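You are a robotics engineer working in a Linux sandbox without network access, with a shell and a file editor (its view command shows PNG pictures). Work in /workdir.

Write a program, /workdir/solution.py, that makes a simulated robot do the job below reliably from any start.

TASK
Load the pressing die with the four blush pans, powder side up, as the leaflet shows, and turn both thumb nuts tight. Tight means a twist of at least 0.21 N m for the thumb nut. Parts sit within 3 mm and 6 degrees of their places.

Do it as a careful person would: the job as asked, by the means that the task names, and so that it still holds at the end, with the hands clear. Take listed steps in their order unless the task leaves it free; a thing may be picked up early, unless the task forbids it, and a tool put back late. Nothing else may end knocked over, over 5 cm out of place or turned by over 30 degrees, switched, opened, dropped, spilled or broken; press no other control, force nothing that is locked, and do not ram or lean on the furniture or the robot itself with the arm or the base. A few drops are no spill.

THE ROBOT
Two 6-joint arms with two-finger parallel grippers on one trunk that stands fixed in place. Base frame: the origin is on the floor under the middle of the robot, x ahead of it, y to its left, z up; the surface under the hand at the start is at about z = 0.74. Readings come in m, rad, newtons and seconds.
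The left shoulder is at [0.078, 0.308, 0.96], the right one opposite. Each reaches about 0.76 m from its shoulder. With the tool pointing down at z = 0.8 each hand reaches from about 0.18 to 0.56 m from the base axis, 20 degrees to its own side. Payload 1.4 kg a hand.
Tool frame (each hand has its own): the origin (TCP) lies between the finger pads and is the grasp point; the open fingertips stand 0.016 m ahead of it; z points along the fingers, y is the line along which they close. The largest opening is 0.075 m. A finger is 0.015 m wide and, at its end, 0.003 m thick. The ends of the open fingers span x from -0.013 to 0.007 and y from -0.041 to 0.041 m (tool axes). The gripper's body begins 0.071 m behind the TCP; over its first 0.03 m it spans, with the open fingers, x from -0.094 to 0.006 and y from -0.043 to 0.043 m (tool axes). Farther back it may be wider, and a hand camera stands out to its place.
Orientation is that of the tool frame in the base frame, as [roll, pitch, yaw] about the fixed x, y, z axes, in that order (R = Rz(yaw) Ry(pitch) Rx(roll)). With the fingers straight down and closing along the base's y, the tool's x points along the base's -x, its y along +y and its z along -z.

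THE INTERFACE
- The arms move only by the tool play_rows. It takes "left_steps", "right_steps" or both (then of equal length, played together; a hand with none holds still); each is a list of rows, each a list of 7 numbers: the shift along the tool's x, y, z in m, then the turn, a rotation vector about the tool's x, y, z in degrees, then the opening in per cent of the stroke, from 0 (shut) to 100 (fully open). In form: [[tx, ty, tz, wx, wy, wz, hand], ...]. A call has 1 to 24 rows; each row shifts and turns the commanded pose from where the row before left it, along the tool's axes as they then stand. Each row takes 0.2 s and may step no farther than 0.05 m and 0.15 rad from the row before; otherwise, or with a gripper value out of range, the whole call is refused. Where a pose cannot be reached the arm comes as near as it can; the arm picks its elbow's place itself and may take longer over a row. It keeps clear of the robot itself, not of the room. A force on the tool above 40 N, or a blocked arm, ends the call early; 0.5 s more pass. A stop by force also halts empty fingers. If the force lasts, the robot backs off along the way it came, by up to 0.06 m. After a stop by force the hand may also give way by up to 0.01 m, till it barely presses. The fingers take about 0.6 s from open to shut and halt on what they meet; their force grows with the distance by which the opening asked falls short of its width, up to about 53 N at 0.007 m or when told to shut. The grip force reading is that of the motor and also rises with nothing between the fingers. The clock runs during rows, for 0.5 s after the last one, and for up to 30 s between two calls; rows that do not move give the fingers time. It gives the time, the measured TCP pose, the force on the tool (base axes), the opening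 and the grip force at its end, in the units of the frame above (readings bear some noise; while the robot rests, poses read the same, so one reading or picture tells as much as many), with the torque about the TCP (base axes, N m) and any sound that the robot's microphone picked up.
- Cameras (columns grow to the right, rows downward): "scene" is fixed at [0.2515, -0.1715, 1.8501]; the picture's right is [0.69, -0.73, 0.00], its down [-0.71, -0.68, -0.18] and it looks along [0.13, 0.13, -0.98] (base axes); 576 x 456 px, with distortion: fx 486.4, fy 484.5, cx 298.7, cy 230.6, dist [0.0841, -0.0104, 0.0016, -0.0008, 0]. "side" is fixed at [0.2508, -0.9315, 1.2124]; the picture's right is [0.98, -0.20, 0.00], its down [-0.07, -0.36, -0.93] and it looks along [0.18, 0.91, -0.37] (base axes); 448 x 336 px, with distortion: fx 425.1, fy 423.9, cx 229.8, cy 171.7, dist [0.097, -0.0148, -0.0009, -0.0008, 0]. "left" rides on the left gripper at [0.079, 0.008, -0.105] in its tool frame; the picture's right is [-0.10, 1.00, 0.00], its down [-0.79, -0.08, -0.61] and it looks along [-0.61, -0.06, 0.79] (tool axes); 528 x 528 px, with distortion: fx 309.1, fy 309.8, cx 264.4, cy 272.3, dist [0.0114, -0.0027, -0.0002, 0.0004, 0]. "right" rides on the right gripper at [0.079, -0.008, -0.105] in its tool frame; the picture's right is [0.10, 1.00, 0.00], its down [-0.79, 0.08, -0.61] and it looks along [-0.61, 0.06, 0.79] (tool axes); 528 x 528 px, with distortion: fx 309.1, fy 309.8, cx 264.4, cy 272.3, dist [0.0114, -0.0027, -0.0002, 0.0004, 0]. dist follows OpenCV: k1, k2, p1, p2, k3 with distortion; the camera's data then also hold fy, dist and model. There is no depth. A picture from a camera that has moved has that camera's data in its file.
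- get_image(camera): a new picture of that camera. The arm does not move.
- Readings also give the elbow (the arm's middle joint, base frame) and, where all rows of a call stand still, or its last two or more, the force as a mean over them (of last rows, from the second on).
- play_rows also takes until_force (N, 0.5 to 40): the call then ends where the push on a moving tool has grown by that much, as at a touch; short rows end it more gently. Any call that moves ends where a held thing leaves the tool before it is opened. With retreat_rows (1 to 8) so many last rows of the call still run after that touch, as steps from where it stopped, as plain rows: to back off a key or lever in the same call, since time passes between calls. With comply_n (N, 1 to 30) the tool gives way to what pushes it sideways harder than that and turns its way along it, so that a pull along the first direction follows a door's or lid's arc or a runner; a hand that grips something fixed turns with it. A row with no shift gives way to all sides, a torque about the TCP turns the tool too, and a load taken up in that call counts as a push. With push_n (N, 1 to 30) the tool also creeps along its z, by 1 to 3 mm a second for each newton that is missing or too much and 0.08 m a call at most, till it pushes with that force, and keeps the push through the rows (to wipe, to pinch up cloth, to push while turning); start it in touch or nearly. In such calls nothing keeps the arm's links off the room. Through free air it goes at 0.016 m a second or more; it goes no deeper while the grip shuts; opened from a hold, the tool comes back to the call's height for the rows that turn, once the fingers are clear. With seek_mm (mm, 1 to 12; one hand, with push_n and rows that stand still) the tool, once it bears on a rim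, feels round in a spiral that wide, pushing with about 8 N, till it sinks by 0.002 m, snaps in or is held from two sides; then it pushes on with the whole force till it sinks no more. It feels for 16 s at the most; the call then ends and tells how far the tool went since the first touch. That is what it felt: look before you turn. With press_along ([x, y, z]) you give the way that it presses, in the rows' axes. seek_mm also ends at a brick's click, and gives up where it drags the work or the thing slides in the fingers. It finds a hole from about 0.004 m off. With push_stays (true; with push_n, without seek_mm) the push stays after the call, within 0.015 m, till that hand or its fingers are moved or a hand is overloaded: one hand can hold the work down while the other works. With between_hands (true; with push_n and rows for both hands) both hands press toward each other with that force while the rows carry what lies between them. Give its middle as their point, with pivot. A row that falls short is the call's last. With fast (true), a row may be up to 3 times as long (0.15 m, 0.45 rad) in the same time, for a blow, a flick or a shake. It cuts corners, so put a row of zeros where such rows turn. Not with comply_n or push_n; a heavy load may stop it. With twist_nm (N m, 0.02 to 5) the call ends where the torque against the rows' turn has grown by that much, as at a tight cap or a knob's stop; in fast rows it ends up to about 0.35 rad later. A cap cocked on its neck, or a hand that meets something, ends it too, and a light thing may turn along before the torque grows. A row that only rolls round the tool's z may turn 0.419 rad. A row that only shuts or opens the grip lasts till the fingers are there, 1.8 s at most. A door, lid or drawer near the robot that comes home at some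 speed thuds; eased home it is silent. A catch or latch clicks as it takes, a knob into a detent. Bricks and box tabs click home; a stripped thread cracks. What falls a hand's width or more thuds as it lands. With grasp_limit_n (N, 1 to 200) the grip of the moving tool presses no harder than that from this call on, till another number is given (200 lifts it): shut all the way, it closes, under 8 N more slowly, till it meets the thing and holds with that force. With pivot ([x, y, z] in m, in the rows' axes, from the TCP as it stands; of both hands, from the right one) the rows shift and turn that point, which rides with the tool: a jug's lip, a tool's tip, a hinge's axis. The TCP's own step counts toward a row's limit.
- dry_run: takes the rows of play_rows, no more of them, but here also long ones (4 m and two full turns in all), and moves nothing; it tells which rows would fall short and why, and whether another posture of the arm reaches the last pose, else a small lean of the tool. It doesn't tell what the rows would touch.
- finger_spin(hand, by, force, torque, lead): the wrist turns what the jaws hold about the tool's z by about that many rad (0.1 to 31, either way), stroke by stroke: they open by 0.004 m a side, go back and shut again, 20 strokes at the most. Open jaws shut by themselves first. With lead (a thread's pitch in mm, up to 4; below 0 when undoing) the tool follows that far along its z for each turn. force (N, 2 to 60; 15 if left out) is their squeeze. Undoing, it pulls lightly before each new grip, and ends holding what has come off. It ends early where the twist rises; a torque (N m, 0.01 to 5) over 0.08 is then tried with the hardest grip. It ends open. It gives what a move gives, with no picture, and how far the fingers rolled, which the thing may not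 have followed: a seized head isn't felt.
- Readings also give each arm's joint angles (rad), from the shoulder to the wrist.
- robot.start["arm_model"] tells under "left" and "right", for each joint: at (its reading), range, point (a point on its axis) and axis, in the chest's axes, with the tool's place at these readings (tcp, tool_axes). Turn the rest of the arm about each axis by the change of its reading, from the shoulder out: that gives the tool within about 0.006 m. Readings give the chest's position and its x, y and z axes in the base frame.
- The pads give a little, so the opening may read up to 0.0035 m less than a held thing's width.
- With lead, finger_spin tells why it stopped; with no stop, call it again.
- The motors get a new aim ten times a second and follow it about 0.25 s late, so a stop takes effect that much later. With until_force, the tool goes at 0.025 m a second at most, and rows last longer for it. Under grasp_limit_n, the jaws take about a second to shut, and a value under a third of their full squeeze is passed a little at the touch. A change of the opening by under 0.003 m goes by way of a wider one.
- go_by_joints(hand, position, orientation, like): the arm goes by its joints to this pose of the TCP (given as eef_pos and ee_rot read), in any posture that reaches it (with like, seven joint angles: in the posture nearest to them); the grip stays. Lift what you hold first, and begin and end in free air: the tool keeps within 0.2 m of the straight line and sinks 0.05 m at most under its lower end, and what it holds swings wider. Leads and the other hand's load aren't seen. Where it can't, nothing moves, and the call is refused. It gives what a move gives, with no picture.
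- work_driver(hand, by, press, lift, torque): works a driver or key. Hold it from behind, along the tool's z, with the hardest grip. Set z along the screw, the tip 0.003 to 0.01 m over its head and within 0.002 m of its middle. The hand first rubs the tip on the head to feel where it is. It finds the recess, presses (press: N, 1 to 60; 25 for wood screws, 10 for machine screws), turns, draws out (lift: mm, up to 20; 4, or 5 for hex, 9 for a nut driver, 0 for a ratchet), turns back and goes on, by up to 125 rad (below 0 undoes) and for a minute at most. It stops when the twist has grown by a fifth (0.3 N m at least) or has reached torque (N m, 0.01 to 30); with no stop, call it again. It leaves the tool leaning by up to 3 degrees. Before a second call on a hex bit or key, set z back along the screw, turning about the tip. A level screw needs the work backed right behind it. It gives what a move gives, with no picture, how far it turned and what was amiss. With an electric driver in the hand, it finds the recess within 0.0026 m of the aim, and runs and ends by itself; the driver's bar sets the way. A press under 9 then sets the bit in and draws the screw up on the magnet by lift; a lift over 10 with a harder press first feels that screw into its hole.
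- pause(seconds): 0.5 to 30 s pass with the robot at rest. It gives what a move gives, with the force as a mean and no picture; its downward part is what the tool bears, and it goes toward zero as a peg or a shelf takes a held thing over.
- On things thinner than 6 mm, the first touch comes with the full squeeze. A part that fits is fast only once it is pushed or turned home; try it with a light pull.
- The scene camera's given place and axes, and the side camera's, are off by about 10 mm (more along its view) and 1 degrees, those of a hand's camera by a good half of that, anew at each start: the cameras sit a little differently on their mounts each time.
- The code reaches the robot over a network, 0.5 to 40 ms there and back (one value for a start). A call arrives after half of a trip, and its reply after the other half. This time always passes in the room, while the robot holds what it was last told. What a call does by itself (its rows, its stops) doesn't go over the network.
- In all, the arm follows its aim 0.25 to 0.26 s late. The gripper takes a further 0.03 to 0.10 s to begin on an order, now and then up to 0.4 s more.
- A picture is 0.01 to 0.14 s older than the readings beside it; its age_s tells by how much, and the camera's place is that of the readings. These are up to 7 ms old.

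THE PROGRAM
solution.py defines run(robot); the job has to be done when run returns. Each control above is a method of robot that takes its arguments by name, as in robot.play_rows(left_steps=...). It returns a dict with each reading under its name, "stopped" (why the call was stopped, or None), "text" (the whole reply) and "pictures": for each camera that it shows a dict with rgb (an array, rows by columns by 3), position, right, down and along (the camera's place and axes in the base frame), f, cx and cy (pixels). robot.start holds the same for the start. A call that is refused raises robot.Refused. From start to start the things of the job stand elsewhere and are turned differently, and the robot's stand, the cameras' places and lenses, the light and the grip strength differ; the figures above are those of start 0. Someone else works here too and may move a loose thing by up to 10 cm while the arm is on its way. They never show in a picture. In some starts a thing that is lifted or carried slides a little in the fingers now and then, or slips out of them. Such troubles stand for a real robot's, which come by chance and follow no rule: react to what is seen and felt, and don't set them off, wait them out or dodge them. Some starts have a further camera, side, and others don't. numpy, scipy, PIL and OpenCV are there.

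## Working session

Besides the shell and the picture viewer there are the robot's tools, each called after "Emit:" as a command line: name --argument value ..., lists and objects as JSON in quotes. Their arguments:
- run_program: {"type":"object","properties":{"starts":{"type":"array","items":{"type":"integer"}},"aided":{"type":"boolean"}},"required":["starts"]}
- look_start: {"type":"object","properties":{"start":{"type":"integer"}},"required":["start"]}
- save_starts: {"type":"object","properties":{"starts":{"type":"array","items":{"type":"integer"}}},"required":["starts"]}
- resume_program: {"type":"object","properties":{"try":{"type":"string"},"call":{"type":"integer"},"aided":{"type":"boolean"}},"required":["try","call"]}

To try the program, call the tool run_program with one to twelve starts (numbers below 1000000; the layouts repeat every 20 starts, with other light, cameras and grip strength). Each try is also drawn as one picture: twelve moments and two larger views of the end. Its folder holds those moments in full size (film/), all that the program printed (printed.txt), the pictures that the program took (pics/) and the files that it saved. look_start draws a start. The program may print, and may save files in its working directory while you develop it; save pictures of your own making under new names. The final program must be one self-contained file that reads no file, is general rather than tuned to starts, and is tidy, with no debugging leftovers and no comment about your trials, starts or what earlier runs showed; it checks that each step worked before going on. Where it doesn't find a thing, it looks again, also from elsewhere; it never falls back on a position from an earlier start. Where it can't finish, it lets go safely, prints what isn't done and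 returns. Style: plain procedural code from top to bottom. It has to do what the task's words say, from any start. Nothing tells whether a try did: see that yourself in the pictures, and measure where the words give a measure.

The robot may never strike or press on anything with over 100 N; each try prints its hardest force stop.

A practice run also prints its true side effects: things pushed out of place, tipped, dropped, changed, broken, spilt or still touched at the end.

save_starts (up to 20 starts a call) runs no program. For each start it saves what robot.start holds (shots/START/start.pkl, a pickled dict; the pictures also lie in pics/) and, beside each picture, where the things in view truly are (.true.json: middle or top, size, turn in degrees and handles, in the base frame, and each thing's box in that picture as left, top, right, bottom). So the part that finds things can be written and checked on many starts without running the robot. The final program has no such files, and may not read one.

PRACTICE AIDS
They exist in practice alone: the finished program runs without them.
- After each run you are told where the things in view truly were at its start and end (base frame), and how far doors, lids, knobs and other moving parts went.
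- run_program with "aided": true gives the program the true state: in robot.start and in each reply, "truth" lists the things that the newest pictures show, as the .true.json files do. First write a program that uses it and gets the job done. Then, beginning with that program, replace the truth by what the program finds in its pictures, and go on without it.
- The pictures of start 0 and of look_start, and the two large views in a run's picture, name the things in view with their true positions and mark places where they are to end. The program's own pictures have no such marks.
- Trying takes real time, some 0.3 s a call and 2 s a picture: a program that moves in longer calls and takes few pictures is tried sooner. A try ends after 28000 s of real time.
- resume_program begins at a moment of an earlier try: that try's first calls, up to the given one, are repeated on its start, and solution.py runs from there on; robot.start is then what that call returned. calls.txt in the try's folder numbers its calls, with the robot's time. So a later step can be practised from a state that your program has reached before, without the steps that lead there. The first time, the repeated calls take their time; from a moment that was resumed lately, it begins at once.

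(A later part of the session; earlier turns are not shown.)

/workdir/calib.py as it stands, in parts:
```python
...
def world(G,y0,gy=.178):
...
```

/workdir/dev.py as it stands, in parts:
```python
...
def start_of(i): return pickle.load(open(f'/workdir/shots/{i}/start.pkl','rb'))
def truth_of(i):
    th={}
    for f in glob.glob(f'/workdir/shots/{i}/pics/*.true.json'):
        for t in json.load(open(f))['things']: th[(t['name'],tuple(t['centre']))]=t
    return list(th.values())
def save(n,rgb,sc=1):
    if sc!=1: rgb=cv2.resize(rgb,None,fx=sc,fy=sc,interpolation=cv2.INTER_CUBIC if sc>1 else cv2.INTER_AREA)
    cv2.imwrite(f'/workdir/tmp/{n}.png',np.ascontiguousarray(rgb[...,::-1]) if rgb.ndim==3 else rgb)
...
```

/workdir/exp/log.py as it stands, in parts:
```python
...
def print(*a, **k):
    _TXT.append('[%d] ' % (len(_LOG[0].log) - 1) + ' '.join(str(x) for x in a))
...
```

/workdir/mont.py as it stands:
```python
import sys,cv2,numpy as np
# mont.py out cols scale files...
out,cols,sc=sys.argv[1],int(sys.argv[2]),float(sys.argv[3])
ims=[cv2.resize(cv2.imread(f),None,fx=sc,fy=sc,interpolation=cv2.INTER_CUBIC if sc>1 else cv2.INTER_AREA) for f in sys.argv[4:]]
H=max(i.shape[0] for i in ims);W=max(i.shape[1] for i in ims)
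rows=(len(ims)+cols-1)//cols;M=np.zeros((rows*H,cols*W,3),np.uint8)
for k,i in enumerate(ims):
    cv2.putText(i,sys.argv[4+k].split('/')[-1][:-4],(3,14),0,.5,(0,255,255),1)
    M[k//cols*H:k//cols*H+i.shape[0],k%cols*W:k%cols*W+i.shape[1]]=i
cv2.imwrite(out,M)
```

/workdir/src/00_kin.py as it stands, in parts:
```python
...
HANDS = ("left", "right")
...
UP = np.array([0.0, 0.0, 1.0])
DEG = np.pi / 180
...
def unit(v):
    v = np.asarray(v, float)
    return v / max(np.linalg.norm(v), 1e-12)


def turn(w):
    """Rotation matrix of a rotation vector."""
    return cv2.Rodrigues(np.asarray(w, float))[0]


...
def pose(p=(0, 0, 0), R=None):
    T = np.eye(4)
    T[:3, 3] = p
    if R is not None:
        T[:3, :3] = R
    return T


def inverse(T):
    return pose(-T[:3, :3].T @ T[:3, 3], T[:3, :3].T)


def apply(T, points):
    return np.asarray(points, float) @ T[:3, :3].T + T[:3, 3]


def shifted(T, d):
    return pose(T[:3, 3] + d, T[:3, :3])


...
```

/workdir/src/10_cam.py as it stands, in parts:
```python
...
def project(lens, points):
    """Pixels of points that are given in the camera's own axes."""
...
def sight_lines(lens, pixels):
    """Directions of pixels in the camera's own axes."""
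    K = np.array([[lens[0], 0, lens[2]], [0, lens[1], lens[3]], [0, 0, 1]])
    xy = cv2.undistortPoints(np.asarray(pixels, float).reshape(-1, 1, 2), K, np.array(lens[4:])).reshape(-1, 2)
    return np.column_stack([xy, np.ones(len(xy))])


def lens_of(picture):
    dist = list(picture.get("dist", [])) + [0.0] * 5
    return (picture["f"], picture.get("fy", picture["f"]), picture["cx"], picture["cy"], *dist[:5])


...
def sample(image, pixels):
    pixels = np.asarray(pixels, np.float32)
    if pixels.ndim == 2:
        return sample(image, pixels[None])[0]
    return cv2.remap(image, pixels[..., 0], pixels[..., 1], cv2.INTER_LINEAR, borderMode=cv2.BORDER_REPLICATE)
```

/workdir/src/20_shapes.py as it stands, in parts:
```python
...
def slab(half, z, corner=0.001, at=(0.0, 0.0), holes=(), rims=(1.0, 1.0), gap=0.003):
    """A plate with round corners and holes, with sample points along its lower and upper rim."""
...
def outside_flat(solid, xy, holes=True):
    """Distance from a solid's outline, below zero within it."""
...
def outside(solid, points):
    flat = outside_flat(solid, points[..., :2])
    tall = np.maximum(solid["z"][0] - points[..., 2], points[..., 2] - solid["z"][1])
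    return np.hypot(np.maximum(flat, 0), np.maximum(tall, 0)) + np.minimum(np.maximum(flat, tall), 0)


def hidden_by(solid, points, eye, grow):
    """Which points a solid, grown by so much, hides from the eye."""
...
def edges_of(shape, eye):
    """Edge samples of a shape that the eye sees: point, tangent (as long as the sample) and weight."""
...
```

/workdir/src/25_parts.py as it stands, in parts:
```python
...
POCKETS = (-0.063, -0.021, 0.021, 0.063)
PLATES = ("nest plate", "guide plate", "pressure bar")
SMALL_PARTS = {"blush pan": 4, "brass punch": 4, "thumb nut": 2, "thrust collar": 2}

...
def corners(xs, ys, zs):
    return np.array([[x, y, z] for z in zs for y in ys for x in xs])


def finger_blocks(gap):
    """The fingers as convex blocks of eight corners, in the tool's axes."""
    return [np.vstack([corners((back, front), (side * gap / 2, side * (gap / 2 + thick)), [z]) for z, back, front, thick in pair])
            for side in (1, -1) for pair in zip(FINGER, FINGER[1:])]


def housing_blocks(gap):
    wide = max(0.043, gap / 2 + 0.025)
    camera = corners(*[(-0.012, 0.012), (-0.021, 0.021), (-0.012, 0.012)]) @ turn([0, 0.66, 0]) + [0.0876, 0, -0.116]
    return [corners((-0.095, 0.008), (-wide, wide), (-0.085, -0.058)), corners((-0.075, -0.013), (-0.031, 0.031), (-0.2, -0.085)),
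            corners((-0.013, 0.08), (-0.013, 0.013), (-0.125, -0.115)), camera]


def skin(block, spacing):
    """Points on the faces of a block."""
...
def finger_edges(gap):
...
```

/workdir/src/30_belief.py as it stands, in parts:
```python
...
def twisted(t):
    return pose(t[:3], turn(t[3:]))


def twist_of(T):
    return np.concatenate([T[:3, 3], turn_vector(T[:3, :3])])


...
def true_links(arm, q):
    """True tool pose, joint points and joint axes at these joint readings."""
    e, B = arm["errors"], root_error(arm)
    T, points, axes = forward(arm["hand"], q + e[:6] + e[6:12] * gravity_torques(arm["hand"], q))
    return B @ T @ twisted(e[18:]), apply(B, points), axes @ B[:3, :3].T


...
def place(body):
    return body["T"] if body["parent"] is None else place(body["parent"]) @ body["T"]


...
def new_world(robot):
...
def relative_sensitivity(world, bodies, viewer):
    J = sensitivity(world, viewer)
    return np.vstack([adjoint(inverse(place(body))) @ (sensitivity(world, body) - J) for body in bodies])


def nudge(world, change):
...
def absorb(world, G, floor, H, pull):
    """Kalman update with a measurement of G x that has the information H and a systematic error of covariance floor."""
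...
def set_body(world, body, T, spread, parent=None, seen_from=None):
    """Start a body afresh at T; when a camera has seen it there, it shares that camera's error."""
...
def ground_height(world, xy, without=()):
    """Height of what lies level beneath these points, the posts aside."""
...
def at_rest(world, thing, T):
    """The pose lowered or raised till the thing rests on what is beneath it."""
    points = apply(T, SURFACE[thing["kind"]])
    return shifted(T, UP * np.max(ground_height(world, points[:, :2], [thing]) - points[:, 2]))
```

```bash
cd /workdir && cat > src/40_edges.py <<'EOF'
# ---------------------------------------------------------------- fitting the parts' edges to a picture

def arm_blocks(arm, q, gap):
    """An arm as convex blocks in the base frame: fingers, housing, then links."""
    T, points, _ = true_links(arm, q)
    blocks = [apply(T, block) for block in finger_blocks(gap) + housing_blocks(gap)]
    for a, b in zip(points[1:4], points[2:5]):
        along = unit(b - a)
        across = unit(np.cross(points[3] - points[0], UP))
        frame = pose(a, np.column_stack([across, np.cross(along, across), along]))
        blocks.append(apply(frame, corners((-0.045, 0.045), (-0.042, 0.042), (-0.035, np.linalg.norm(b - a) + 0.035))))
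    return blocks


def new_shot(world, name, picture):
    shot = {"name": name, "camera": world["cameras"][name], "rgb": np.asarray(picture["rgb"], np.float32), "lens": lens_of(picture)}
    mask_robot(world, shot)
    return shot


def mask_robot(world, shot):
    """Note for each pixel how near the robot itself is, where it shows."""
    to_camera = inverse(place(shot["camera"]))
    depth = np.full(shot["rgb"].shape[:2], 9.0, np.float32)
    patches = []
    for hand in HANDS:
        blocks = arm_blocks(world[hand], world[hand]["q"], world[hand]["gap"])
        for block in blocks[:-5] if hand == shot["name"] else blocks:
            points = skin(apply(to_camera, block), 0.02)
            points = points[points[:, 2] > 0.01]
            if len(points) > 2:
                patches.append((points[:, 2].min(), cv2.convexHull(np.round(project(shot["lens"], points)).astype(np.int32))))
    for near, hull in sorted(patches, key=lambda patch: -patch[0]):
        cv2.fillConvexPoly(depth, hull, float(near))
    shot.update(robot=cv2.erode(depth, np.ones((7, 7))), maps={})


def in_sight(world, shot, points, without=()):
    """Which points of the base frame the picture shows."""
    C = place(shot["camera"])
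    local = apply(inverse(C), points)
    pixels = project(shot["lens"], local).astype(int)
    seen = (local[:, 2] > 0.03) & (pixels > 3).all(1) & (pixels < np.array(shot["robot"].shape[::-1]) - 4).all(1)
    seen[seen] = shot["robot"][pixels[seen, 1], pixels[seen, 0]] > local[seen, 2] + 0.01
    starts = points + 0.003 * (C[:3, 3] - points) / np.linalg.norm(local, axis=1)[:, None]
    for other in world["things"]:
        if other["known"] and not any(other is body for body in without) and seen.any():
            back = inverse(place(other))
            for solid in SHAPES[other["kind"]]:
                if solid["z"][1] - solid["z"][0] > 0.001:
                    grow = -0.001 if other["kind"] == "board" else 0.0005
                    seen[seen] = ~hidden_by(solid, apply(back, starts[seen]), apply(back, C[:3, 3]), grow)
    return seen


def own_edges(shot, kind, T):
    rows, seen = edges_of(SHAPES[kind], apply(inverse(T), place(shot["camera"])[:3, 3]))
    return rows[seen]


def visible_edges(world, shot, body, T):
    if body["kind"] == "arm":
        return finger_edges(body["gap"])
    rows = own_edges(shot, body["kind"], T)
    return rows[in_sight(world, shot, apply(T, rows[:, :3]), [body])]


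def edge_pixels(lens, M, rows):
    """Pixel, direction, normal and length in the picture of each edge sample."""
    pixels = project(lens, apply(M, rows[:, :3]))
    along = 10 * (project(lens, apply(M, rows[:, :3] + 0.1 * rows[:, 3:6])) - pixels)
    length = np.linalg.norm(along, axis=1) + 1e-9
    along /= length[:, None]
    return pixels, along, along[:, ::-1] * [1, -1], length


def pixel_rates(lens, M, points):
    """How the pixels of a body's points move with its twist."""
    local = apply(M, points)
    D = np.stack([project(lens, local + 1e-5 * axis) - project(lens, local) for axis in M[:3, :3].T], -1) / 1e-5
    return np.concatenate([D, np.cross(points[:, None], D)], -1)


def edges_across(rgb, pixels, along, normal, reach):
    """Offsets and strengths of the colour steps on each sample's normal."""
    steps = np.arange(-reach - 1.5, reach + 1.51, 0.5)
    line = pixels[:, None] + steps[None, :, None] * normal[:, None]
    colours = sum(sample(rgb, line + k * along[:, None]) for k in (-1.2, 0, 1.2)) / 3
    slope = np.linalg.norm(colours[:, 4:] - colours[:, :-4] + colours[:, 3:-1] - colours[:, 1:-3], axis=2) / 2
    before, here, after = slope[:, :-2], slope[:, 1:-1], slope[:, 2:]
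    peak = (here > before) & (here >= after) & (here > 6) & (here > 0.25 * here.max(1, keepdims=True))
    return steps[3:-3] + peak * 0.25 * (before - after) / np.minimum(before - 2 * here + after, -1e-6), peak * here


def fit_edges(shot, items, prior, reaches):
    """Fit bodies, given as (edge rows, pose), to the picture.

    Gives their twists, the information and the pull for the filter, and the share of each outline that was found."""
    to_camera, twists = inverse(place(shot["camera"])), np.zeros((len(items), 6))
    for reach in reaches:
        found = []
        for (rows, T), twist in zip(items, twists):
            M = to_camera @ T @ twisted(twist)
            pixels, along, normal, length = edge_pixels(shot["lens"], M, rows)
            offsets, strengths = edges_across(shot["rgb"], pixels, along, normal, reach)
            rates = np.einsum("mi,mij->mj", normal, pixel_rates(shot["lens"], M, rows[:, :3]))
            found.append((rates, offsets + (rates @ twist)[:, None], strengths, rows[:, 6] * np.minimum(length / 2, 2)))
        for slack in np.geomspace(reach / 2, max(reach / 6, 0.6), 5):
            blocks, pulls, shares = [], [], []
            for (rates, offsets, strengths, weights), twist in zip(found, twists):
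                misses = offsets - (rates @ twist)[:, None]
                best = np.arange(len(rates)), np.argmax(np.sqrt(strengths) / (1 + (misses / slack / 2) ** 2), 1)
                clear = strengths[best] ** 2 / (strengths[best] ** 2 + 15 ** 2)
                w = weights * clear / (1 + (misses[best] / slack) ** 2) ** 2
                blocks.append(rates.T @ (rates * w[:, None]))
                pulls.append(rates.T @ (w * offsets[best]))
                shares.append(np.average((np.abs(misses[best]) < 0.9) & (clear > 0), weights=weights))
            H, pull = block_diag(*blocks), np.concatenate(pulls)
            twists = (prior @ np.linalg.solve(np.eye(len(H)) + H @ prior, pull)).reshape(-1, 6)
    return twists, H, pull, np.array(shares)


def error_floor(shot, body):
    """The error that one picture of a body has, however many edges it shows."""
    to_eye = apply(inverse(place(body)), place(shot["camera"])[:3, 3])
    size = 0.03 if body["kind"] == "arm" else min(HALF[body["kind"]].max(), 0.08)
    across = (0.5 if body["kind"] == "board" else 0.15) * np.linalg.norm(to_eye) / shot["lens"][0]
    return across ** 2 * block_diag(np.eye(3) + np.outer(to_eye, to_eye) / size ** 2, np.eye(3) / size ** 2)


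def measure(world, shot, bodies, reaches=(4, 2.5), enough=0.5):
    """Update the filter from the edges of these bodies; each gets its "match", None where too little of it shows."""
    items = [(visible_edges(world, shot, body, place(body)), place(body)) for body in bodies]
    for body in bodies:
        body["match"] = None
    keep = [k for k, (rows, _) in enumerate(items) if len(rows) >= 14]
    while keep:
        G = relative_sensitivity(world, [bodies[k] for k in keep], shot["camera"])
        floor = block_diag(*[error_floor(shot, bodies[k]) for k in keep])
        _, H, pull, shares = fit_edges(shot, [items[k] for k in keep], G @ world["P"] @ G.T + floor, reaches)
        for k, share in zip(keep, shares):
            bodies[k]["match"] = share
        if shares.min() >= enough:
            absorb(world, G, floor, H, pull)
            return True
        keep = [k for k, share in zip(keep, shares) if share >= enough]
    return False


EOF
cat > src/45_search.py <<'EOF'
# ---------------------------------------------------------------- searching a picture

# Ranges of warmth (red over blue), pinkness and brightness, as logarithms against the grey of the board.
COLOURS = {
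    "board": ((-0.2, 0.19), (-0.14, 0.14), (-0.6, 0.45)),
    "arm": ((-9, 9), (-9, 9), (-9, -0.65)),
    "tray": ((-9, 0.3), (-9, 0.3), (-9, -0.5)),
    "nest plate": ((-0.15, 0.2), (-0.12, 0.12), (0.2, 9)),
    "guide plate": ((-9, -0.35), (-9, 9), (-9, 9)),
    "pressure bar": ((0.5, 9), (0.6, 9), (-9, 9)),
    "blush pan": ((0.12, 0.75), (0.14, 0.58), (-0.7, 9)),
    "brass punch": ((0.6, 9), (-9, 0.13), (-1.2, 9)),
    "thrust collar": ((0.06, 0.27), (-0.12, 0.06), (-0.45, 9)),
    "thumb nut": ((-0.25, 0.45), (-0.2, 0.2), (-9, -0.55)),
}
TURNS, MARGIN = 8, 48


def colour_map(world, shot, rgb, kind):
    """How much each pixel looks like a kind of part, from 0 to 1."""
    r, g, b = cv2.split(np.log((rgb + 6) / world["grey"].get(shot["name"], np.float32([137, 135, 130]))))
    fit = 1.0
    for value, (low, high), soft in zip((r - b, r - g + 0.56 * (b - g), g), COLOURS[kind], (0.08, 0.08, 0.2)):
        fit = fit * np.clip(0.5 + np.minimum(value - low, high - value) / soft, 0, 1)
    if kind == "brass punch":
        fit = np.maximum(fit, (rgb[..., 1] > 235) & (g - b > 0.12))
    return fit


def edge_maps(rgb):
    """For each direction, where the picture has an edge across it."""
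    gx, gy = cv2.Sobel(rgb, -1, 1, 0) / 4, cv2.Sobel(rgb, -1, 0, 1) / 4
    xx, xy, yy = [np.einsum("ijk,ijk->ij", a, b) for a, b in ((gx, gx), (gx, gy), (gy, gy))]
    power = xx + yy + 1e-3
    clear = power / (cv2.dilate(power, np.ones((3, 3))) + 16 ** 2)
    maps = []
    for a in np.arange(TURNS) * np.pi / TURNS:
        c, s = float(np.cos(a)), float(np.sin(a))
        m = clear * np.square(np.square((c * c * xx + 2 * c * s * xy + s * s * yy) / power))
        maps.append(2 * (cv2.GaussianBlur(m, (0, 0), 0.8) - cv2.blur(m, (13, 13))))
    return maps


def evidence(world, shot, shrink):
    """Edge and colour maps of the shrunk picture, with an empty margin."""
    if shrink not in shot["maps"]:
        height, width = np.array(shot["robot"].shape) // shrink
        rgb = cv2.resize(shot["rgb"][:height * shrink, :width * shrink], (width, height), interpolation=cv2.INTER_AREA)
        colours = [cv2.GaussianBlur(colour_map(world, shot, rgb, kind), (0, 0), 0.7) - 0.5 for kind in COLOURS]
        free = shot["robot"][shrink // 2::shrink, shrink // 2::shrink][:height, :width] > 8
        shot["maps"][shrink] = np.pad(np.float32(edge_maps(rgb) + colours) * free, ((0, 0), (MARGIN, MARGIN), (MARGIN, MARGIN)))
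    return shot["maps"][shrink]


def pattern(shot, kind, T, edges):
    """What a body should look like, in its own axes: point, tangent, weight and colour (-1 for an edge)."""
    view = unit(apply(inverse(T), place(shot["camera"])[:3, 3]))
    weights = edges[:, 6] * np.linalg.norm(np.cross(edges[:, 3:6], view), axis=1)
    rows = [np.column_stack([edges[:, :6], weights / max(weights.sum(), 1e-9), -np.ones(len(edges))])]
    if kind in SMALL_PARTS:
        points = SURFACE[kind][SURFACE[kind][:, 2] > (0.004 if kind == "blush pan" else -1)]
        middle, first = np.array([0, 0, 0.005 if kind == "blush pan" else 0]), unit(np.cross(view, [0.01, 0, 1]))
        ways = np.array([np.cos(a) * first + np.sin(a) * np.cross(view, first) for a in np.arange(20) * np.pi / 10])
        rim = points[np.argmax(points @ ways.T, 0)] - middle
        inside, around = middle + np.vstack([0.55 * rim, 0.8 * rim]), middle + rim + 0.004 * ways
    elif kind in COLOURS and kind != "arm":
        solid = SHAPES[kind][0]
        rim = slab(solid["half"], solid["z"], rims=(0, 1), gap=solid["half"].sum() / 12)["rim"]
        out = np.cross(rim[:, 3:6], UP) / np.linalg.norm(rim[:, 3:6], axis=1)[:, None] * solid["half"].min()
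        inside, around = rim[:, :3] - 0.16 * out, rim[:, :3] + 0.16 * out + 0.006 * out / solid["half"].min() - [0, 0, 0.006]
    else:
        return rows[0]
    shown = np.clip(4 * view[2], 0, 1) if kind == "blush pan" else 1.0
    for points, sign in ((inside, shown), (around, -shown)):
        rows.append(np.hstack([points, np.tile([0, 0, 0, sign / len(points), list(COLOURS).index(kind)], (len(points), 1))]))
    return np.vstack(rows)


def slide(world, shot, rows, M, shrink, reach):
    """Best score of a pattern within so many pixels of where the pose M (in the camera's axes) puts it, and its pixels there."""
    maps, reach = evidence(world, shot, shrink), min(int(round(reach / shrink)), MARGIN // 2)
    pixels, _, normal, _ = edge_pixels(shot["lens"], M, rows)
    layer = np.where(rows[:, 7] < 0, np.round(np.arctan2(normal[:, 1], normal[:, 0]) * TURNS / np.pi) % TURNS, TURNS + rows[:, 7]).astype(int)
    corner = np.round((pixels + 0.5) / shrink - 0.5).astype(int) + MARGIN - reach
    windows = np.lib.stride_tricks.sliding_window_view(maps, (2 * reach + 1,) * 2, (1, 2))
    ok = (corner >= 0).all(1) & (corner < windows.shape[2:0:-1]).all(1) & (apply(M, rows[:, :3])[:, 2] > 0.03)
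    scores = np.tensordot(np.float32(rows[ok, 6]), windows[layer[ok], corner[ok, 1], corner[ok, 0]], 1)
    row, column = np.unravel_index(np.argmax(scores), scores.shape)
    return float(scores[row, column]), shrink * np.array([column - reach, row - reach])


def twist_for_shift(shot, rows, M, shift, prior):
    """The likeliest twist that moves a pattern by these pixels."""
    pixels = project(shot["lens"], apply(M, rows[:, :3]))
    near = np.argsort(np.linalg.norm(pixels - shot["lens"][2:4], axis=1))[:max(len(rows) // 2, 10)]
    rates = pixel_rates(shot["lens"], M, rows[near, :3]).reshape(-1, 6)
    return prior @ np.linalg.solve(np.eye(6) + rates.T @ rates @ prior / len(near), rates.T @ np.tile(shift, len(near)) / len(near))


def lock_on(world, shot, bodies, tries=70):
    """Move a rigid group of bodies onto its image, from as far off as the filter allows."""
    C, T = place(shot["camera"]), place(bodies[0])
    patterns, edges = [], []
    for body in bodies:
        D = inverse(T) @ place(body)
        own = finger_edges(body["gap"]) if body["kind"] == "arm" else own_edges(shot, body["kind"], place(body))[::2]
        for rows, pile in ((pattern(shot, body["kind"], place(body), own), patterns), (own, edges)):
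            pile.append(np.hstack([apply(D, rows[:, :3]), rows[:, 3:6] @ D[:3, :3].T, rows[:, 6:]]))
    rows, edges = np.vstack(patterns), np.vstack(edges)
    G = relative_sensitivity(world, bodies[:1], shot["camera"])
    prior = G @ world["P"] @ G.T + 1e-10 * np.eye(6)
    rates = pixel_rates(shot["lens"], inverse(C) @ T, rows[:, :3])
    spread = np.median(np.sqrt(np.einsum("mij,jk,mik->m", rates, prior, rates)))
    poses, scale = [T], 1.0
    while True:
        shrink, tried = int(np.clip(round(spread * scale / 7), 1, 6)), []
        for k, twist in enumerate(world["random"].multivariate_normal(np.zeros(6), prior * scale ** 2, tries)):
            guess = poses[k % len(poses)] @ twisted(twist * (k >= len(poses)))
            score, shift = slide(world, shot, rows, inverse(C) @ guess, shrink, 3 * spread * scale)
            tried.append((score, guess, shift))
        poses = [guess @ twisted(twist_for_shift(shot, rows, inverse(C) @ guess, shift, prior))
                 for _, guess, shift in sorted(tried, key=lambda entry: -entry[0])[:5]]
        scale *= 0.5
        if spread * scale < 3.5 and scale < 0.5:
            break
    fits = []
    for guess in poses:
        shown = edges if bodies[0]["kind"] == "arm" else edges[in_sight(world, shot, apply(guess, edges[:, :3]), world["things"])]
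        if len(shown) >= 14:
            twists, _, _, shares = fit_edges(shot, [(shown, guess)], prior / 4, (6, 4, 2.5))
            fits.append((shares[0], guess @ twisted(twists[0])))
    share, best = max(fits, key=lambda fit: fit[0], default=(0, T))
    for _ in range(3 if share > 0.45 else 0):
        G = relative_sensitivity(world, bodies[:1], shot["camera"])
        miss = twist_of(inverse(place(bodies[0])) @ place(shot["camera"]) @ inverse(C) @ best)
        nudge(world, world["P"] @ G.T @ np.linalg.solve(G @ world["P"] @ G.T + 1e-8 * np.eye(6), miss))
    return share > 0.45


def learn_grey(world, shot):
    """Take the board's colour as this camera's grey."""
    points = apply(place(world["board"]), corners(np.linspace(-0.13, 0.13, 14), np.linspace(-0.29, 0.29, 30), [0.001]))
    points = points[in_sight(world, shot, points)]
    if len(points) > 40:
        pixels = project(shot["lens"], apply(inverse(place(shot["camera"])), points))
        world["grey"][shot["name"]] = np.median(sample(shot["rgb"], pixels), 0) + 6
        shot["maps"] = {}


def on_sight_line(shot, point, z):
    eye = place(shot["camera"])[:3, 3]
    return eye + (point - eye) * (z - eye[2]) / min(point[2] - eye[2], -1e-3)


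def spots(world, shot, kind, count):
    """The places where the picture, seen from above, has a patch like this kind of part; for a plate also its direction."""
    step, half = 0.002, HALF[kind]
    xs, ys = np.arange(0.15, 0.9, step), np.arange(-0.66, 0.66, step)
    points = np.stack(np.broadcast_arrays(xs[:, None], ys, TABLE + 0.008 + 1.5 * half[2] + 0.01 * (kind in PLATES)), -1)
    local = apply(inverse(place(shot["camera"])), points)
    pixels = project(shot["lens"], local)
    seen = (local[..., 2] > 0.03) & (sample(np.pad(shot["robot"][1:-1, 1:-1], 1), pixels) > 8)
    rgb = sample(cv2.GaussianBlur(shot["rgb"], (0, 0), 0.6), pixels)
    colour = np.float32(colour_map(world, shot, rgb, kind) * seen)
    span = np.arange(-int(1.6 * half.max() / step) - 2, int(1.6 * half.max() / step) + 3) * step
    xy = np.stack(np.meshgrid(span, span, indexing="ij"), -1)
    yaws, scores = [0.0] if kind in SMALL_PARTS else np.arange(0, np.pi, 10 * DEG), []
    for yaw in yaws:
        off = outside_flat(SHAPES[kind][0], xy @ turn(UP * yaw)[:2, :2], kind != "thumb nut")
        inside, around = np.float32(off < -0.001), np.float32((off > 0.001) & (off < 0.009))
        scores.append(cv2.filter2D(colour, -1, inside / inside.sum() - around / around.sum()))
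    if kind in SMALL_PARTS:
        ring = np.exp(-(off / 0.0015) ** 2)
        layer = np.round(np.arctan2(xy[..., 0], xy[..., 1]) * TURNS / np.pi) % TURNS
        parts = [cv2.filter2D(m * seen, -1, np.float32(ring * (layer == k) / ring[layer == k].sum())) for k, m in enumerate(edge_maps(rgb))]
        scores[0] = scores[0] + np.sort(parts, 0)[:5].mean(0)
    score, found = np.max(scores, 0), []
    for _ in range(count):
        i, j = np.unravel_index(np.argmax(score), score.shape)
        if score[i, j] < 0.22:
            break
        found.append((points[i, j], yaws[np.argmax([s[i, j] for s in scores])]))
        cv2.circle(score, (int(j), int(i)), int(1.6 * half[0] / step), 0, -1)
    return found


def resting_poses(world, shot, thing, point, yaw):
    """The ways a thing seen at this point can lie, each with a bonus for how usual it is."""
    kind, half = thing["kind"], HALF[thing["kind"]]
    if kind not in SMALL_PARTS:
        ground = at_rest(world, thing, pose(point, turn(UP * yaw)))[2, 3]
        return [(pose(on_sight_line(shot, point, ground + lift), turn(UP * (yaw + a * DEG))), 0.0)
                for lift in ((0, 0.008) if kind in PLATES else (0,)) for a in np.arange(-7.5, 8, 1.5)]
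    ring = np.array([[np.cos(a), np.sin(a)] for a in np.arange(12) * np.pi / 6])
    heights = np.round(ground_height(world, point[:2] + np.vstack([0.01 * ring, 0.03 * ring]), [thing]), 3)
    levels = np.unique(heights)
    ways = [(0, 0, level, 0.12) for level in levels] + [(180, 0, level, 0.0) for level in levels if kind != "thrust collar"]
    ways += [(90, a, level, 0.0) for level in levels for a in range(0, 180 if kind == "thrust collar" else 360, 20)]
    ways += [(tilt, a, level, 0.0) for level in levels[:-1] for tilt in (18, 32, 48, 62) for a in range(0, 360, 30)
             if heights[12 + a // 30] <= level < heights[12 + (a // 30 + 6) % 12]]
    poses = []
    for tilt, toward, level, bonus in ways:
        R = turn(UP * toward * DEG) @ turn([0, tilt * DEG, 0])
        poses.append((pose(on_sight_line(shot, point, level - (SURFACE[kind] @ R[2]).min()), R), bonus))
    return poses


def recognise(world, shot, thing, point, yaw=0.0, reach=0.012):
    """Score and pose of the resting thing that best explains the picture around a point."""
    kind, C = thing["kind"], place(shot["camera"])
    per_metre = shot["lens"][0] / np.linalg.norm(point - C[:3, 3])
    shrink, tried = int(np.clip(round(0.0011 * per_metre), 1, 3)), []
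    for T, bonus in resting_poses(world, shot, thing, point, yaw):
        rows = pattern(shot, kind, T, own_edges(shot, kind, T))
        score, shift = slide(world, shot, rows, inverse(C) @ T, shrink, reach * per_metre)
        way = C[:3, :3] @ sight_lines(shot["lens"], project(shot["lens"], apply(inverse(C), T[:3, 3])) + shift)[0]
        tried.append((score + bonus, pose(on_sight_line(shot, C[:3, 3] + way, T[2, 3]), T[:3, :3]), bonus))
    best = (0.0, None)
    for _, T, bonus in sorted(tried, key=lambda entry: -entry[0])[:8]:
        for _ in range(2):
            edges = visible_edges(world, shot, thing, T)
            if len(edges) >= 14:
                T = T @ twisted(fit_edges(shot, [(edges, T)], resting_spread(kind, T), (1.5 + shrink,))[0][0])
        score = bonus + slide(world, shot, pattern(shot, kind, T, own_edges(shot, kind, T)), inverse(C) @ T, 1, 0)[0]
        if kind in SMALL_PARTS:
            sunk = [at_rest(world, thing, shifted(T, d))[2, 3] - T[2, 3] for d in corners((-0.003, 0.003), (-0.003, 0.003), [0])]
            score -= 30 * np.clip(max(min(sunk), -max(sunk)) - 0.002, 0, 0.008)
        if score > best[0]:
            best = (score, T)
    return best


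def resting_spread(kind, T):
    """Covariance of a resting thing's twist: it keeps its height, and its tilt unless it leans on something."""
    level = abs(T[2, 2]) > 0.99
    tilt = 0.01 if level else 0.02 if abs(T[2, 2]) < 0.1 else 0.15
    spread = np.array([0.004, 0.004, 0.0005 if level else 0.001, tilt, tilt, 0.03 if level else 0.15])
    R = block_diag(T[:3, :3], T[:3, :3])
    return R.T @ np.diag(spread ** 2) @ R


def adopt(world, shot, thing, T):
    """Enter a recognised thing in the filter."""
    set_body(world, thing, T, np.zeros(6), seen_from=world["board"])
    world["P"][thing["slot"], thing["slot"]] += resting_spread(thing["kind"], T)
    measure(world, shot, [thing], (2.5,), 0.3)


def free_spot(world, point, thing):
    """Whether no other known part accounts for this point."""
    return all(outside(SHAPES[other["kind"]][0], apply(inverse(place(other)), point)) > 0.004
               for other in world["things"] if other["known"] and other is not thing and other["kind"] in SMALL_PARTS)


def find_missing(world, shot, kinds, enough=0.85):
    """Look through a whole picture for the things of these kinds whose place isn't known."""
    for kind in kinds:
        missing = [thing for thing in world["things"] if thing["kind"] == kind and not thing["known"]]
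        if missing:
            places = spots(world, shot, kind, 2 * SMALL_PARTS.get(kind, 0) + 3)
            found = [recognise(world, shot, missing[0], point, yaw) for point, yaw in places if free_spot(world, point, missing[0])]
            print(kind, [(round(s, 2), None if T is None else (T[:3, 3] * 1000).round().tolist(), None if T is None else round(np.arccos(T[2, 2] * .999999) / DEG)) for s, T in found])  #dbg
            for score, T in sorted(found, key=lambda entry: -entry[0]):
                if missing and score > enough and free_spot(world, T[:3, 3], missing[0]):
                    adopt(world, shot, missing.pop(), T)


def find_board(world, shot):
    """Find the board anywhere in front of the robot, with the die on its middle."""
    board, die = world["board"], world["die"]
    set_body(world, board, pose([0.5, 0.0, BOARD_TOP]), [0.06, 0.12, 1e-4, 1e-4, 1e-4, 0.08])
    set_body(world, die, place(board) @ pose([-0.005, 0, 0]), [0.002, 0.002, 1e-4, 1e-4, 1e-4, 0.015], seen_from=board)
    found = lock_on(world, shot, [board, die]) and measure(world, shot, [board, die], enough=0.4)
    board["known"] = die["known"] = found
    if found:
        learn_grey(world, shot)
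    return found


EOF
cat >> dev.py <<'EOF'

class Fake:
    def __init__(s,st): s.start=st
def overlay(world,shot,sc=2,things=None,mask=True):
    im=cv2.resize(shot['rgb'].astype('u1'),None,fx=sc,fy=sc,interpolation=cv2.INTER_CUBIC);C=place(shot['camera'])
    if mask:
        cs,_=cv2.findContours(cv2.resize((shot['robot']<8).astype('u1'),None,fx=sc,fy=sc),cv2.RETR_LIST,cv2.CHAIN_APPROX_SIMPLE);cv2.drawContours(im,cs,-1,(255,0,255),1)
    for b in things or world['things']+([world[shot['name']]] if shot['name'] in HANDS else []):
        if not b['known'] and b['kind']!='arm': continue
        rows=visible_edges(world,shot,b,place(b))
        col={'blush pan':(0,0,255),'thumb nut':(255,255,0),'thrust collar':(255,0,0)}.get(b['kind'],(0,255,0))
        for u in project(shot['lens'],apply(inverse(C)@place(b),rows[:,:3])): cv2.circle(im,tuple(np.round(((u+.5)*sc-.5)*16).astype(int)),8,col,-1,cv2.LINE_AA,4)
    return im
Y0={0:-.06,4:-.06,6:-.01,8:-.01,11:-.01,17:-.01,2:.09,9:.09,10:.09,16:.09,5:.14,15:.14}
def to_truth(world,i): return pose([.55,Y0.get(i%20,.04),.752])@inverse(place(world['board']))
def compare(world,i,tr=None,lim=.006):
    A=to_truth(world,i);tr=tr or truth_of(i);out=[]
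    for b in world['things'][2:]:
        c=[t for t in tr if t['name']==b['kind']]
        if not b['known']: out.append('MISSING '+b['kind']);continue
        if not c: continue
        T=A@place(b);t=min(c,key=lambda t:np.linalg.norm(t['centre']-T[:3,3]));e=T[:3,3]-t['centre'];tilt=np.arccos(np.clip(T[2,2],-1,1))/DEG
        if np.linalg.norm(e)>lim or abs(tilt-t.get('tilt',0))>10: out.append('%s %s err %s tilt %d/%d'%(b['kind'],t['centre'],(e*1000).round(1),tilt,t.get('tilt',0)))
    return out
EOF
cat > tmp/t.py <<'EOF'
exec(open('/workdir/dev.py').read())
_p=print
if len(sys.argv)>3: print=lambda *a:0
for i in map(int,sys.argv[1:]):
    st=start_of(i);t0=time.time();w=new_world(Fake(st));sh=new_shot(w,'scene',st['pictures']['scene'])
    ok=find_board(w,sh);t1=time.time()
    find_missing(w,sh,[*PLATES,'tray',*SMALL_PARTS])
    _p(i,ok,(place(w['board'])[:3,3]-[.55,Y0.get(i%20,.04),.752]).round(3),'%.2f %.1fs %.1fs'%(w['board']['match'] or 0,t1-t0,time.time()-t1),compare(w,i))
    save('a',overlay(w,sh))
EOF
OMP_NUM_THREADS=1 python3 tmp/t.py 0
```

```text
nest plate [(1.67, [562.0, 199.0, 763.0], 1), (1.11, [522.0, 201.0, 755.0], 0), (1.08, [607.0, 201.0, 755.0], 0)]
guide plate [(1.57, [559.0, 112.0, 767.0], 1), (1.03, [603.0, 114.0, 759.0], 0), (1.01, [517.0, 112.0, 767.0], 0)]
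pressure bar [(1.44, [662.0, -65.0, 758.0], 0), (1.21, [662.0, -55.0, 758.0], 0), (1.18, [659.0, -73.0, 766.0], 0)]
tray [(1.37, [491.0, -529.0, 757.0], 1)]
blush pan [(np.float64(1.81), [511.0, -343.0, 757.0], 0), (np.float64(1.43), [296.0, -175.0, 745.0], 0), (np.float64(1.4), [285.0, -233.0, 745.0], 0), (np.float64(1.46), [323.0, -80.0, 745.0], 0), (np.float64(0.85), [491.0, 192.0, 771.0], 0), (np.float64(0.87), [533.0, 192.0, 771.0], 180), (np.float64(0.83), [617.0, 192.0, 771.0], 180), (np.float64(0.87), [466.0, -70.0, 757.0], 0), (np.float64(0.85), [575.0, 192.0, 771.0], 0), (np.float64(0.78), [539.0, -290.0, 757.0], 0), (np.float64(0.9), [457.0, -323.0, 757.0], 0)]
brass punch [(np.float64(1.79), [454.0, -321.0, 765.0], 0), (np.float64(1.55), [462.0, -72.0, 765.0], 0), (np.float64(1.61), [392.0, -19.0, 753.0], 0), (np.float64(1.25), [646.0, -411.0, 757.0], 90), (np.float64(0.63), [529.0, 186.0, 779.0], 0), (np.float64(0.62), [611.0, 186.0, 779.0], 0), (np.float64(0.63), [570.0, 186.0, 779.0], 0), (np.float64(0.64), [488.0, 186.0, 779.0], 0), (np.float64(0.69), [488.0, 105.0, 787.0], 0), (np.float64(0.57), [509.0, -340.0, 765.0], 0), (np.float64(0.64), [570.0, 104.0, 787.0], 0)]
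thumb nut [(np.float64(1.64), [538.0, -290.0, 760.0], 0), (np.float64(1.39), [468.0, -181.0, 761.0], 0), (np.float64(0.81), [154.0, 472.0, 755.0], 90), (np.float64(0.78), [616.0, 108.0, 783.0], 0), (np.float64(0.72), [573.0, 190.0, 775.0], 0), (np.float64(0.72), [574.0, 109.0, 783.0], 0)]
thrust collar [(np.float64(1.47), [333.0, 56.0, 745.0], 0), (np.float64(1.4), [674.0, -225.0, 757.0], 0), (np.float64(0.82), [894.0, -157.0, 745.0], 0), (np.float64(0.84), [422.0, 214.0, 762.0], 90), (np.float64(0.78), [422.0, 166.0, 762.0], 90), (np.float64(0.61), [851.0, 17.0, 750.0], 90), (np.float64(0.64), [845.0, -12.0, 750.0], 90)]
0 True [ 0.006 -0.008 -0.   ] 0.98 0.4s 5.2s ['pressure bar [0.65, -0.06, 0.766] err [ 3.7  0.4 -7.9] tilt 0/0']
```

View /workdir/tmp/a.png

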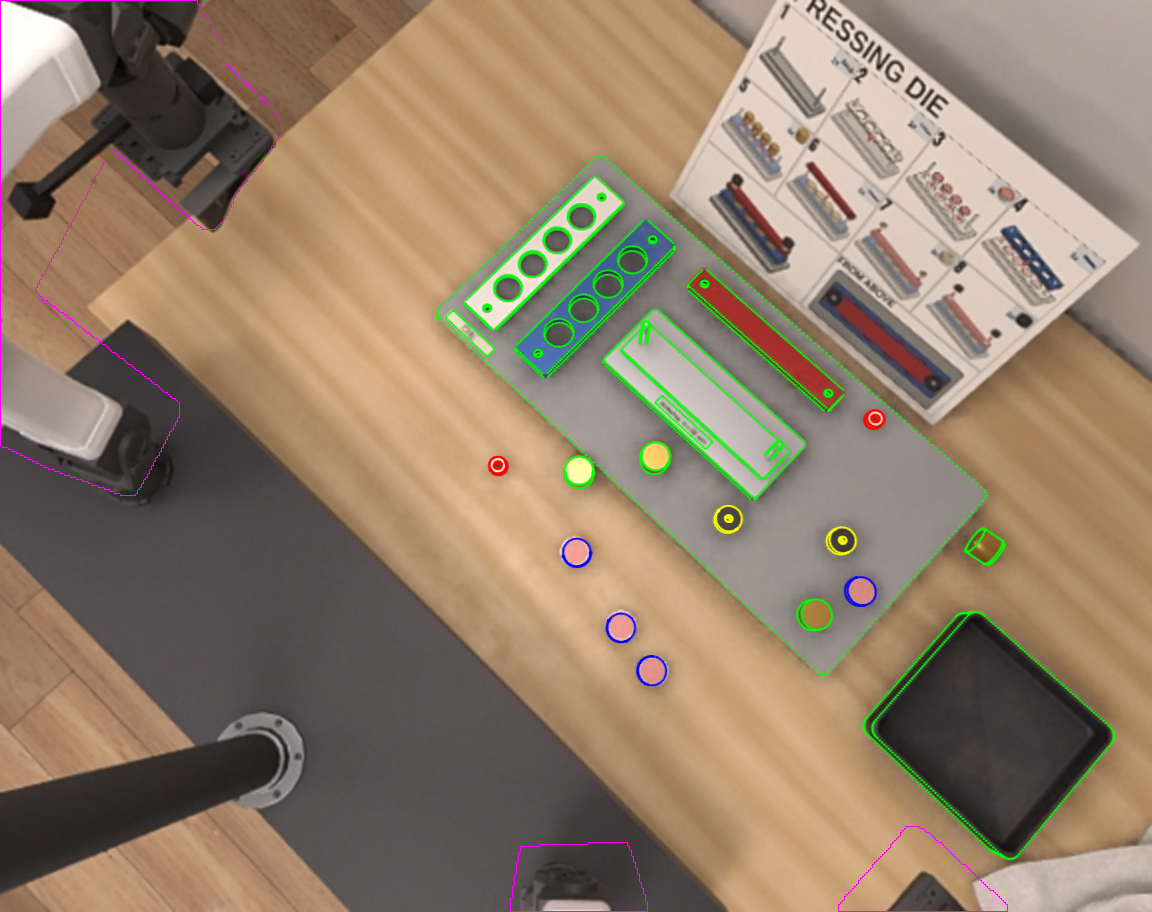

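```bash
cd /workdir && python3 - <<'EOF'
import re
s=open('src/45_search.py').read()
s=s.replace("turn(UP * (yaw + a * DEG))), 0.0)","turn(UP * (yaw + a * DEG))), 15 * lift)")
s=s.replace("0.0005 if level else 0.001, tilt","0.004 if kind in PLATES else 0.0005 if level else 0.001, tilt")
s=s.replace("enough=0.85","enough=1.0").replace("(round(s, 2), None","(round(float(s), 2), None")
s=s.replace("""                    adopt(world, shot, missing.pop(), T)
""","""                    missing[-1]["score"] = score  #dbg
                    adopt(world, shot, missing.pop(), T)
""")
open('src/45_search.py','w').write(s)
s=open('tmp/t.py').read()
s=s.replace("compare(w,i))","compare(w,i),[(b['kind'][-5:],round(float(b['score']),2)) for b in w['things'] if b.get('score',9)<1.2])").replace("save('a',","save('s%d'%i,")
open('tmp/t_scene.py','w').write(s)
EOF
export OMP_NUM_THREADS=1; (python3 tmp/t_scene.py $(seq 0 15) > tmp/o1 &  python3 tmp/t_scene.py $(seq 16 23) 25 33 38 39 1005 2013 3018 > tmp/o2; wait); cat tmp/o1 tmp/o2
```

```text
0 True [ 0.006 -0.009 -0.   ] 0.98 0.4s 5.1s [] []
1 True [ 0.004 -0.001 -0.   ] 0.98 0.3s 5.7s ['blush pan [0.396, 0.011, 0.752] err [-3.7 -0.2  5. ] tilt 0/33', 'thumb nut [0.394, -0.238, 0.751] err [-2.3 -1.6 -2.5] tilt 0/30', 'MISSING thrust collar'] [('plate', 1.1), ('b nut', 1.08)]
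2 True [ 0.004 -0.007  0.   ] 0.95 0.3s 5.7s ['MISSING tray', 'brass punch [0.515, -0.246, 0.756] err [0.8 0.7 3.7] tilt 52/90', 'thumb nut [0.375, 0.268, 0.748] err [236.6  -2.7  33.5] tilt 0/0', 'thrust collar [0.33, 0.14, 0.745] err [ 89.4 229.5  18.2] tilt 73/0'] [('b nut', 1.01), ('ollar', 1.03)]
3 True [-0.01 -0.01 -0.  ] 0.94 0.3s 5.1s ['MISSING thrust collar'] [('plate', 1.13), ('plate', 1.03), ('tray', 1.19)]
4 True [0.002 0.002 0.   ] 0.97 0.3s 5.3s ['MISSING thumb nut'] []
5 True [-0.014 -0.016  0.   ] 0.93 0.3s 5.0s ['MISSING nest plate', 'thumb nut [0.442, -0.18, 0.754] err [ 0.2 -2.8 -5.5] tilt 0/57'] [('plate', 1.08), ('tray', 1.08)]
6 True [-0.013 -0.014  0.   ] 0.97 0.3s 5.2s [] [('b nut', 1.14)]
7 True [-0.001  0.01  -0.   ] 0.99 0.3s 5.3s ['MISSING tray', 'blush pan [0.391, -0.124, 0.751] err [-2.5 -1.1  6. ] tilt 0/26', 'MISSING brass punch', 'MISSING brass punch', 'MISSING thumb nut', 'MISSING thrust collar'] []
8 True [-0.008 -0.006  0.   ] 0.95 0.3s 5.2s [] [('punch', 1.17)]
9 True [ 0.011 -0.007 -0.   ] 0.96 0.3s 4.4s ['MISSING nest plate', 'MISSING guide plate', 'blush pan [0.393, -0.008, 0.751] err [-4.9 -1.3  6. ] tilt 0/27', 'MISSING brass punch', 'brass punch [0.713, -0.191, 0.757] err [-1.4 -1.7  8. ] tilt 0/17', 'MISSING thumb nut'] [('ollar', 1.09)]
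10 True [-0.008 -0.012 -0.   ] 0.90 0.3s 5.1s ['MISSING nest plate', 'MISSING tray', 'MISSING thrust collar'] []
11 True [ 0.003 -0.008  0.   ] 0.96 0.3s 5.4s ['MISSING tray', 'MISSING blush pan'] [('h pan', 1.05), ('punch', 1.18)]
12 True [-0.008 -0.007  0.   ] 0.66 0.4s 5.3s ['nest plate [0.55, 0.302, 0.763] err [-18.4   3.9  -2.5] tilt 0/0', 'guide plate [0.55, 0.218, 0.767] err [-18.7   3.1  -1. ] tilt 0/0', 'pressure bar [0.65, 0.04, 0.766] err [-20.4   1.    4.2] tilt 0/0', 'MISSING tray', 'blush pan [0.516, -0.192, 0.757] err [-20.3  -2.2   0. ] tilt 0/0', 'blush pan [0.459, -0.181, 0.757] err [-20.5  -2.   -0. ] tilt 0/0', 'blush pan [0.687, -0.225, 0.757] err [-19.   -2.2  -0. ] tilt 0/0', 'blush pan [0.463, -0.081, 0.757] err [-19.8  -0.6   0. ] tilt 0/0', 'MISSING brass punch', 'brass punch [0.387, -0.042, 0.756] err [-24.1   0.6  -3. ] tilt 0/16', 'brass punch [0.367, -0.173, 0.753] err [-21.5  -2.2   0. ] tilt 0/0', 'brass punch [0.59, -0.193, 0.765] err [-18.9  -1.9  -0. ] tilt 0/0', 'MISSING thumb nut', 'thumb nut [0.677, -0.171, 0.76] err [-18.8  -1.5   0.5] tilt 0/0', 'MISSING thrust collar', 'MISSING thrust collar'] [('plate', 1.12), ('h pan', 1.02)]
13 True [-0.001 -0.011 -0.   ] 0.97 0.3s 7.2s ['blush pan [0.475, -0.287, 0.745] err [-4.2  0.5 12. ] tilt 0/0', 'thumb nut [0.392, 0.139, 0.754] err [173.7  78.6  32.5] tilt 0/90'] [('b nut', 1.11), ('b nut', 1.14)]
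14 True [-0.006  0.011 -0.   ] 0.96 0.4s 7.0s ['MISSING tray', 'thumb nut [0.383, -0.133, 0.748] err [100.5 346.2  33.5] tilt 0/0', 'MISSING thrust collar'] [('b nut', 1.01)]
15 True [-0.039  0.029 -0.   ] 0.73 0.3s 6.4s ['nest plate [0.55, 0.402, 0.763] err [ -5.9   7.1 -10.6] tilt 0/0', 'MISSING guide plate', 'pressure bar [0.65, 0.14, 0.766] err [-7.   6.4 -4.3] tilt 0/0', 'blush pan [0.645, -0.077, 0.757] err [-7.2 11.9 -0. ] tilt 0/0', 'blush pan [0.565, -0.013, 0.757] err [-4.8  7.6 -0. ] tilt 0/0', 'blush pan [0.545, -0.146, 0.757] err [-2.9 10.7 -0. ] tilt 0/0', 'brass punch [0.487, -0.192, 0.753] err [-0.4  9.4  0. ] tilt 0/0', 'brass punch [0.633, -0.161, 0.765] err [-4.8 13.2 -0. ] tilt 0/0', 'brass punch [0.455, -0.13, 0.765] err [ 0.3  7.4 -0. ] tilt 0/0', 'MISSING thumb nut', 'thrust collar [0.684, -0.028, 0.757] err [194.6  84.2 -12. ] tilt 0/0', 'thrust collar [0.684, -0.028, 0.757] err [-8.5 10.8 -0. ] tilt 0/0'] [('ollar', 1.01), ('ollar', 1.14)]
16 True [-0.     0.003 -0.   ] 0.98 0.4s 5.0s ['MISSING tray', 'MISSING thumb nut'] []
17 True [ 0.011 -0.007 -0.   ] 0.92 0.4s 5.9s ['MISSING blush pan'] []
18 True [-0.011 -0.002 -0.   ] 0.93 0.3s 5.2s ['MISSING blush pan', 'MISSING brass punch'] [('tray', 1.16)]
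19 True [ 0.002 -0.01   0.   ] 0.95 0.3s 5.6s ['thumb nut [0.455, 0.067, 0.76] err [158.6 145.4  27.5] tilt 0/0', 'MISSING thrust collar'] [('tray', 1.09), ('b nut', 1.06), ('b nut', 1.07)]
20 True [-0.025 -0.009 -0.   ] 0.98 0.3s 4.9s ['brass punch [0.64, -0.399, 0.756] err [ 1.1 -4.  -3. ] tilt 0/90', 'MISSING thrust collar'] [('tray', 1.03), ('punch', 1.11), ('ollar', 1.18)]
21 True [-0.003 -0.     0.   ] 0.98 0.3s 5.1s ['MISSING tray', 'blush pan [0.396, 0.011, 0.752] err [-4.7  1.3  5. ] tilt 0/33', 'MISSING brass punch'] []
22 True [ 0.004 -0.006 -0.   ] 0.90 0.3s 5.7s ['brass punch [0.515, -0.246, 0.756] err [ 0.  -0.1  3.7] tilt 50/90', 'MISSING thumb nut'] []
23 True [-0.082 -0.048 -0.   ] 0.85 0.3s 5.4s ['nest plate [0.55, 0.302, 0.763] err [-1.4  0.4 -8.4] tilt 1/0', 'guide plate [0.55, 0.218, 0.767] err [-1.3  0.1 -7.8] tilt 1/0', 'blush pan [0.359, -0.256, 0.745] err [-3.6 -9.4 -0. ] tilt 0/0', 'brass punch [0.576, -0.305, 0.756] err [ -2.8 -10.1   0.4] tilt 89/90', 'brass punch [0.672, -0.233, 0.765] err [-3.4 -5.6 -0. ] tilt 0/0', 'brass punch [0.361, -0.187, 0.753] err [-3.2 -7.3  0. ] tilt 0/0', 'thumb nut [0.634, -0.303, 0.748] err [-3.6 -8.7  0.5] tilt 0/0', 'thumb nut [0.468, -0.263, 0.76] err [-2.2 -8.7  0.5] tilt 0/0'] [('tray', 1.14), ('ollar', 1.02)]Traceback (most recent call last):
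  File "/workdir/tmp/t_scene.py", line 8, in <module>
    _p(i,ok,(place(w['board'])[:3,3]-[.55,Y0.get(i%20,.04),.752]).round(3),'%.2f %.1fs %.1fs'%(w['board']['match'] or 0,t1-t0,time.time()-t1),compare(w,i),[(b['kind'][-5:],round(float(b['score']),2)) for b in w['things'] if b.get('score',9)<1.2])
                                                                                               ~~~~~~~~~~^^^^^^^^^
KeyError: 'match'
```

```bash
cd /workdir && python3 mont.py tmp/a.png 3 0.45 tmp/s12.png tmp/s15.png tmp/s23.png tmp/s2.png tmp/s9.png tmp/s7.png
```

```text
(no output)
```

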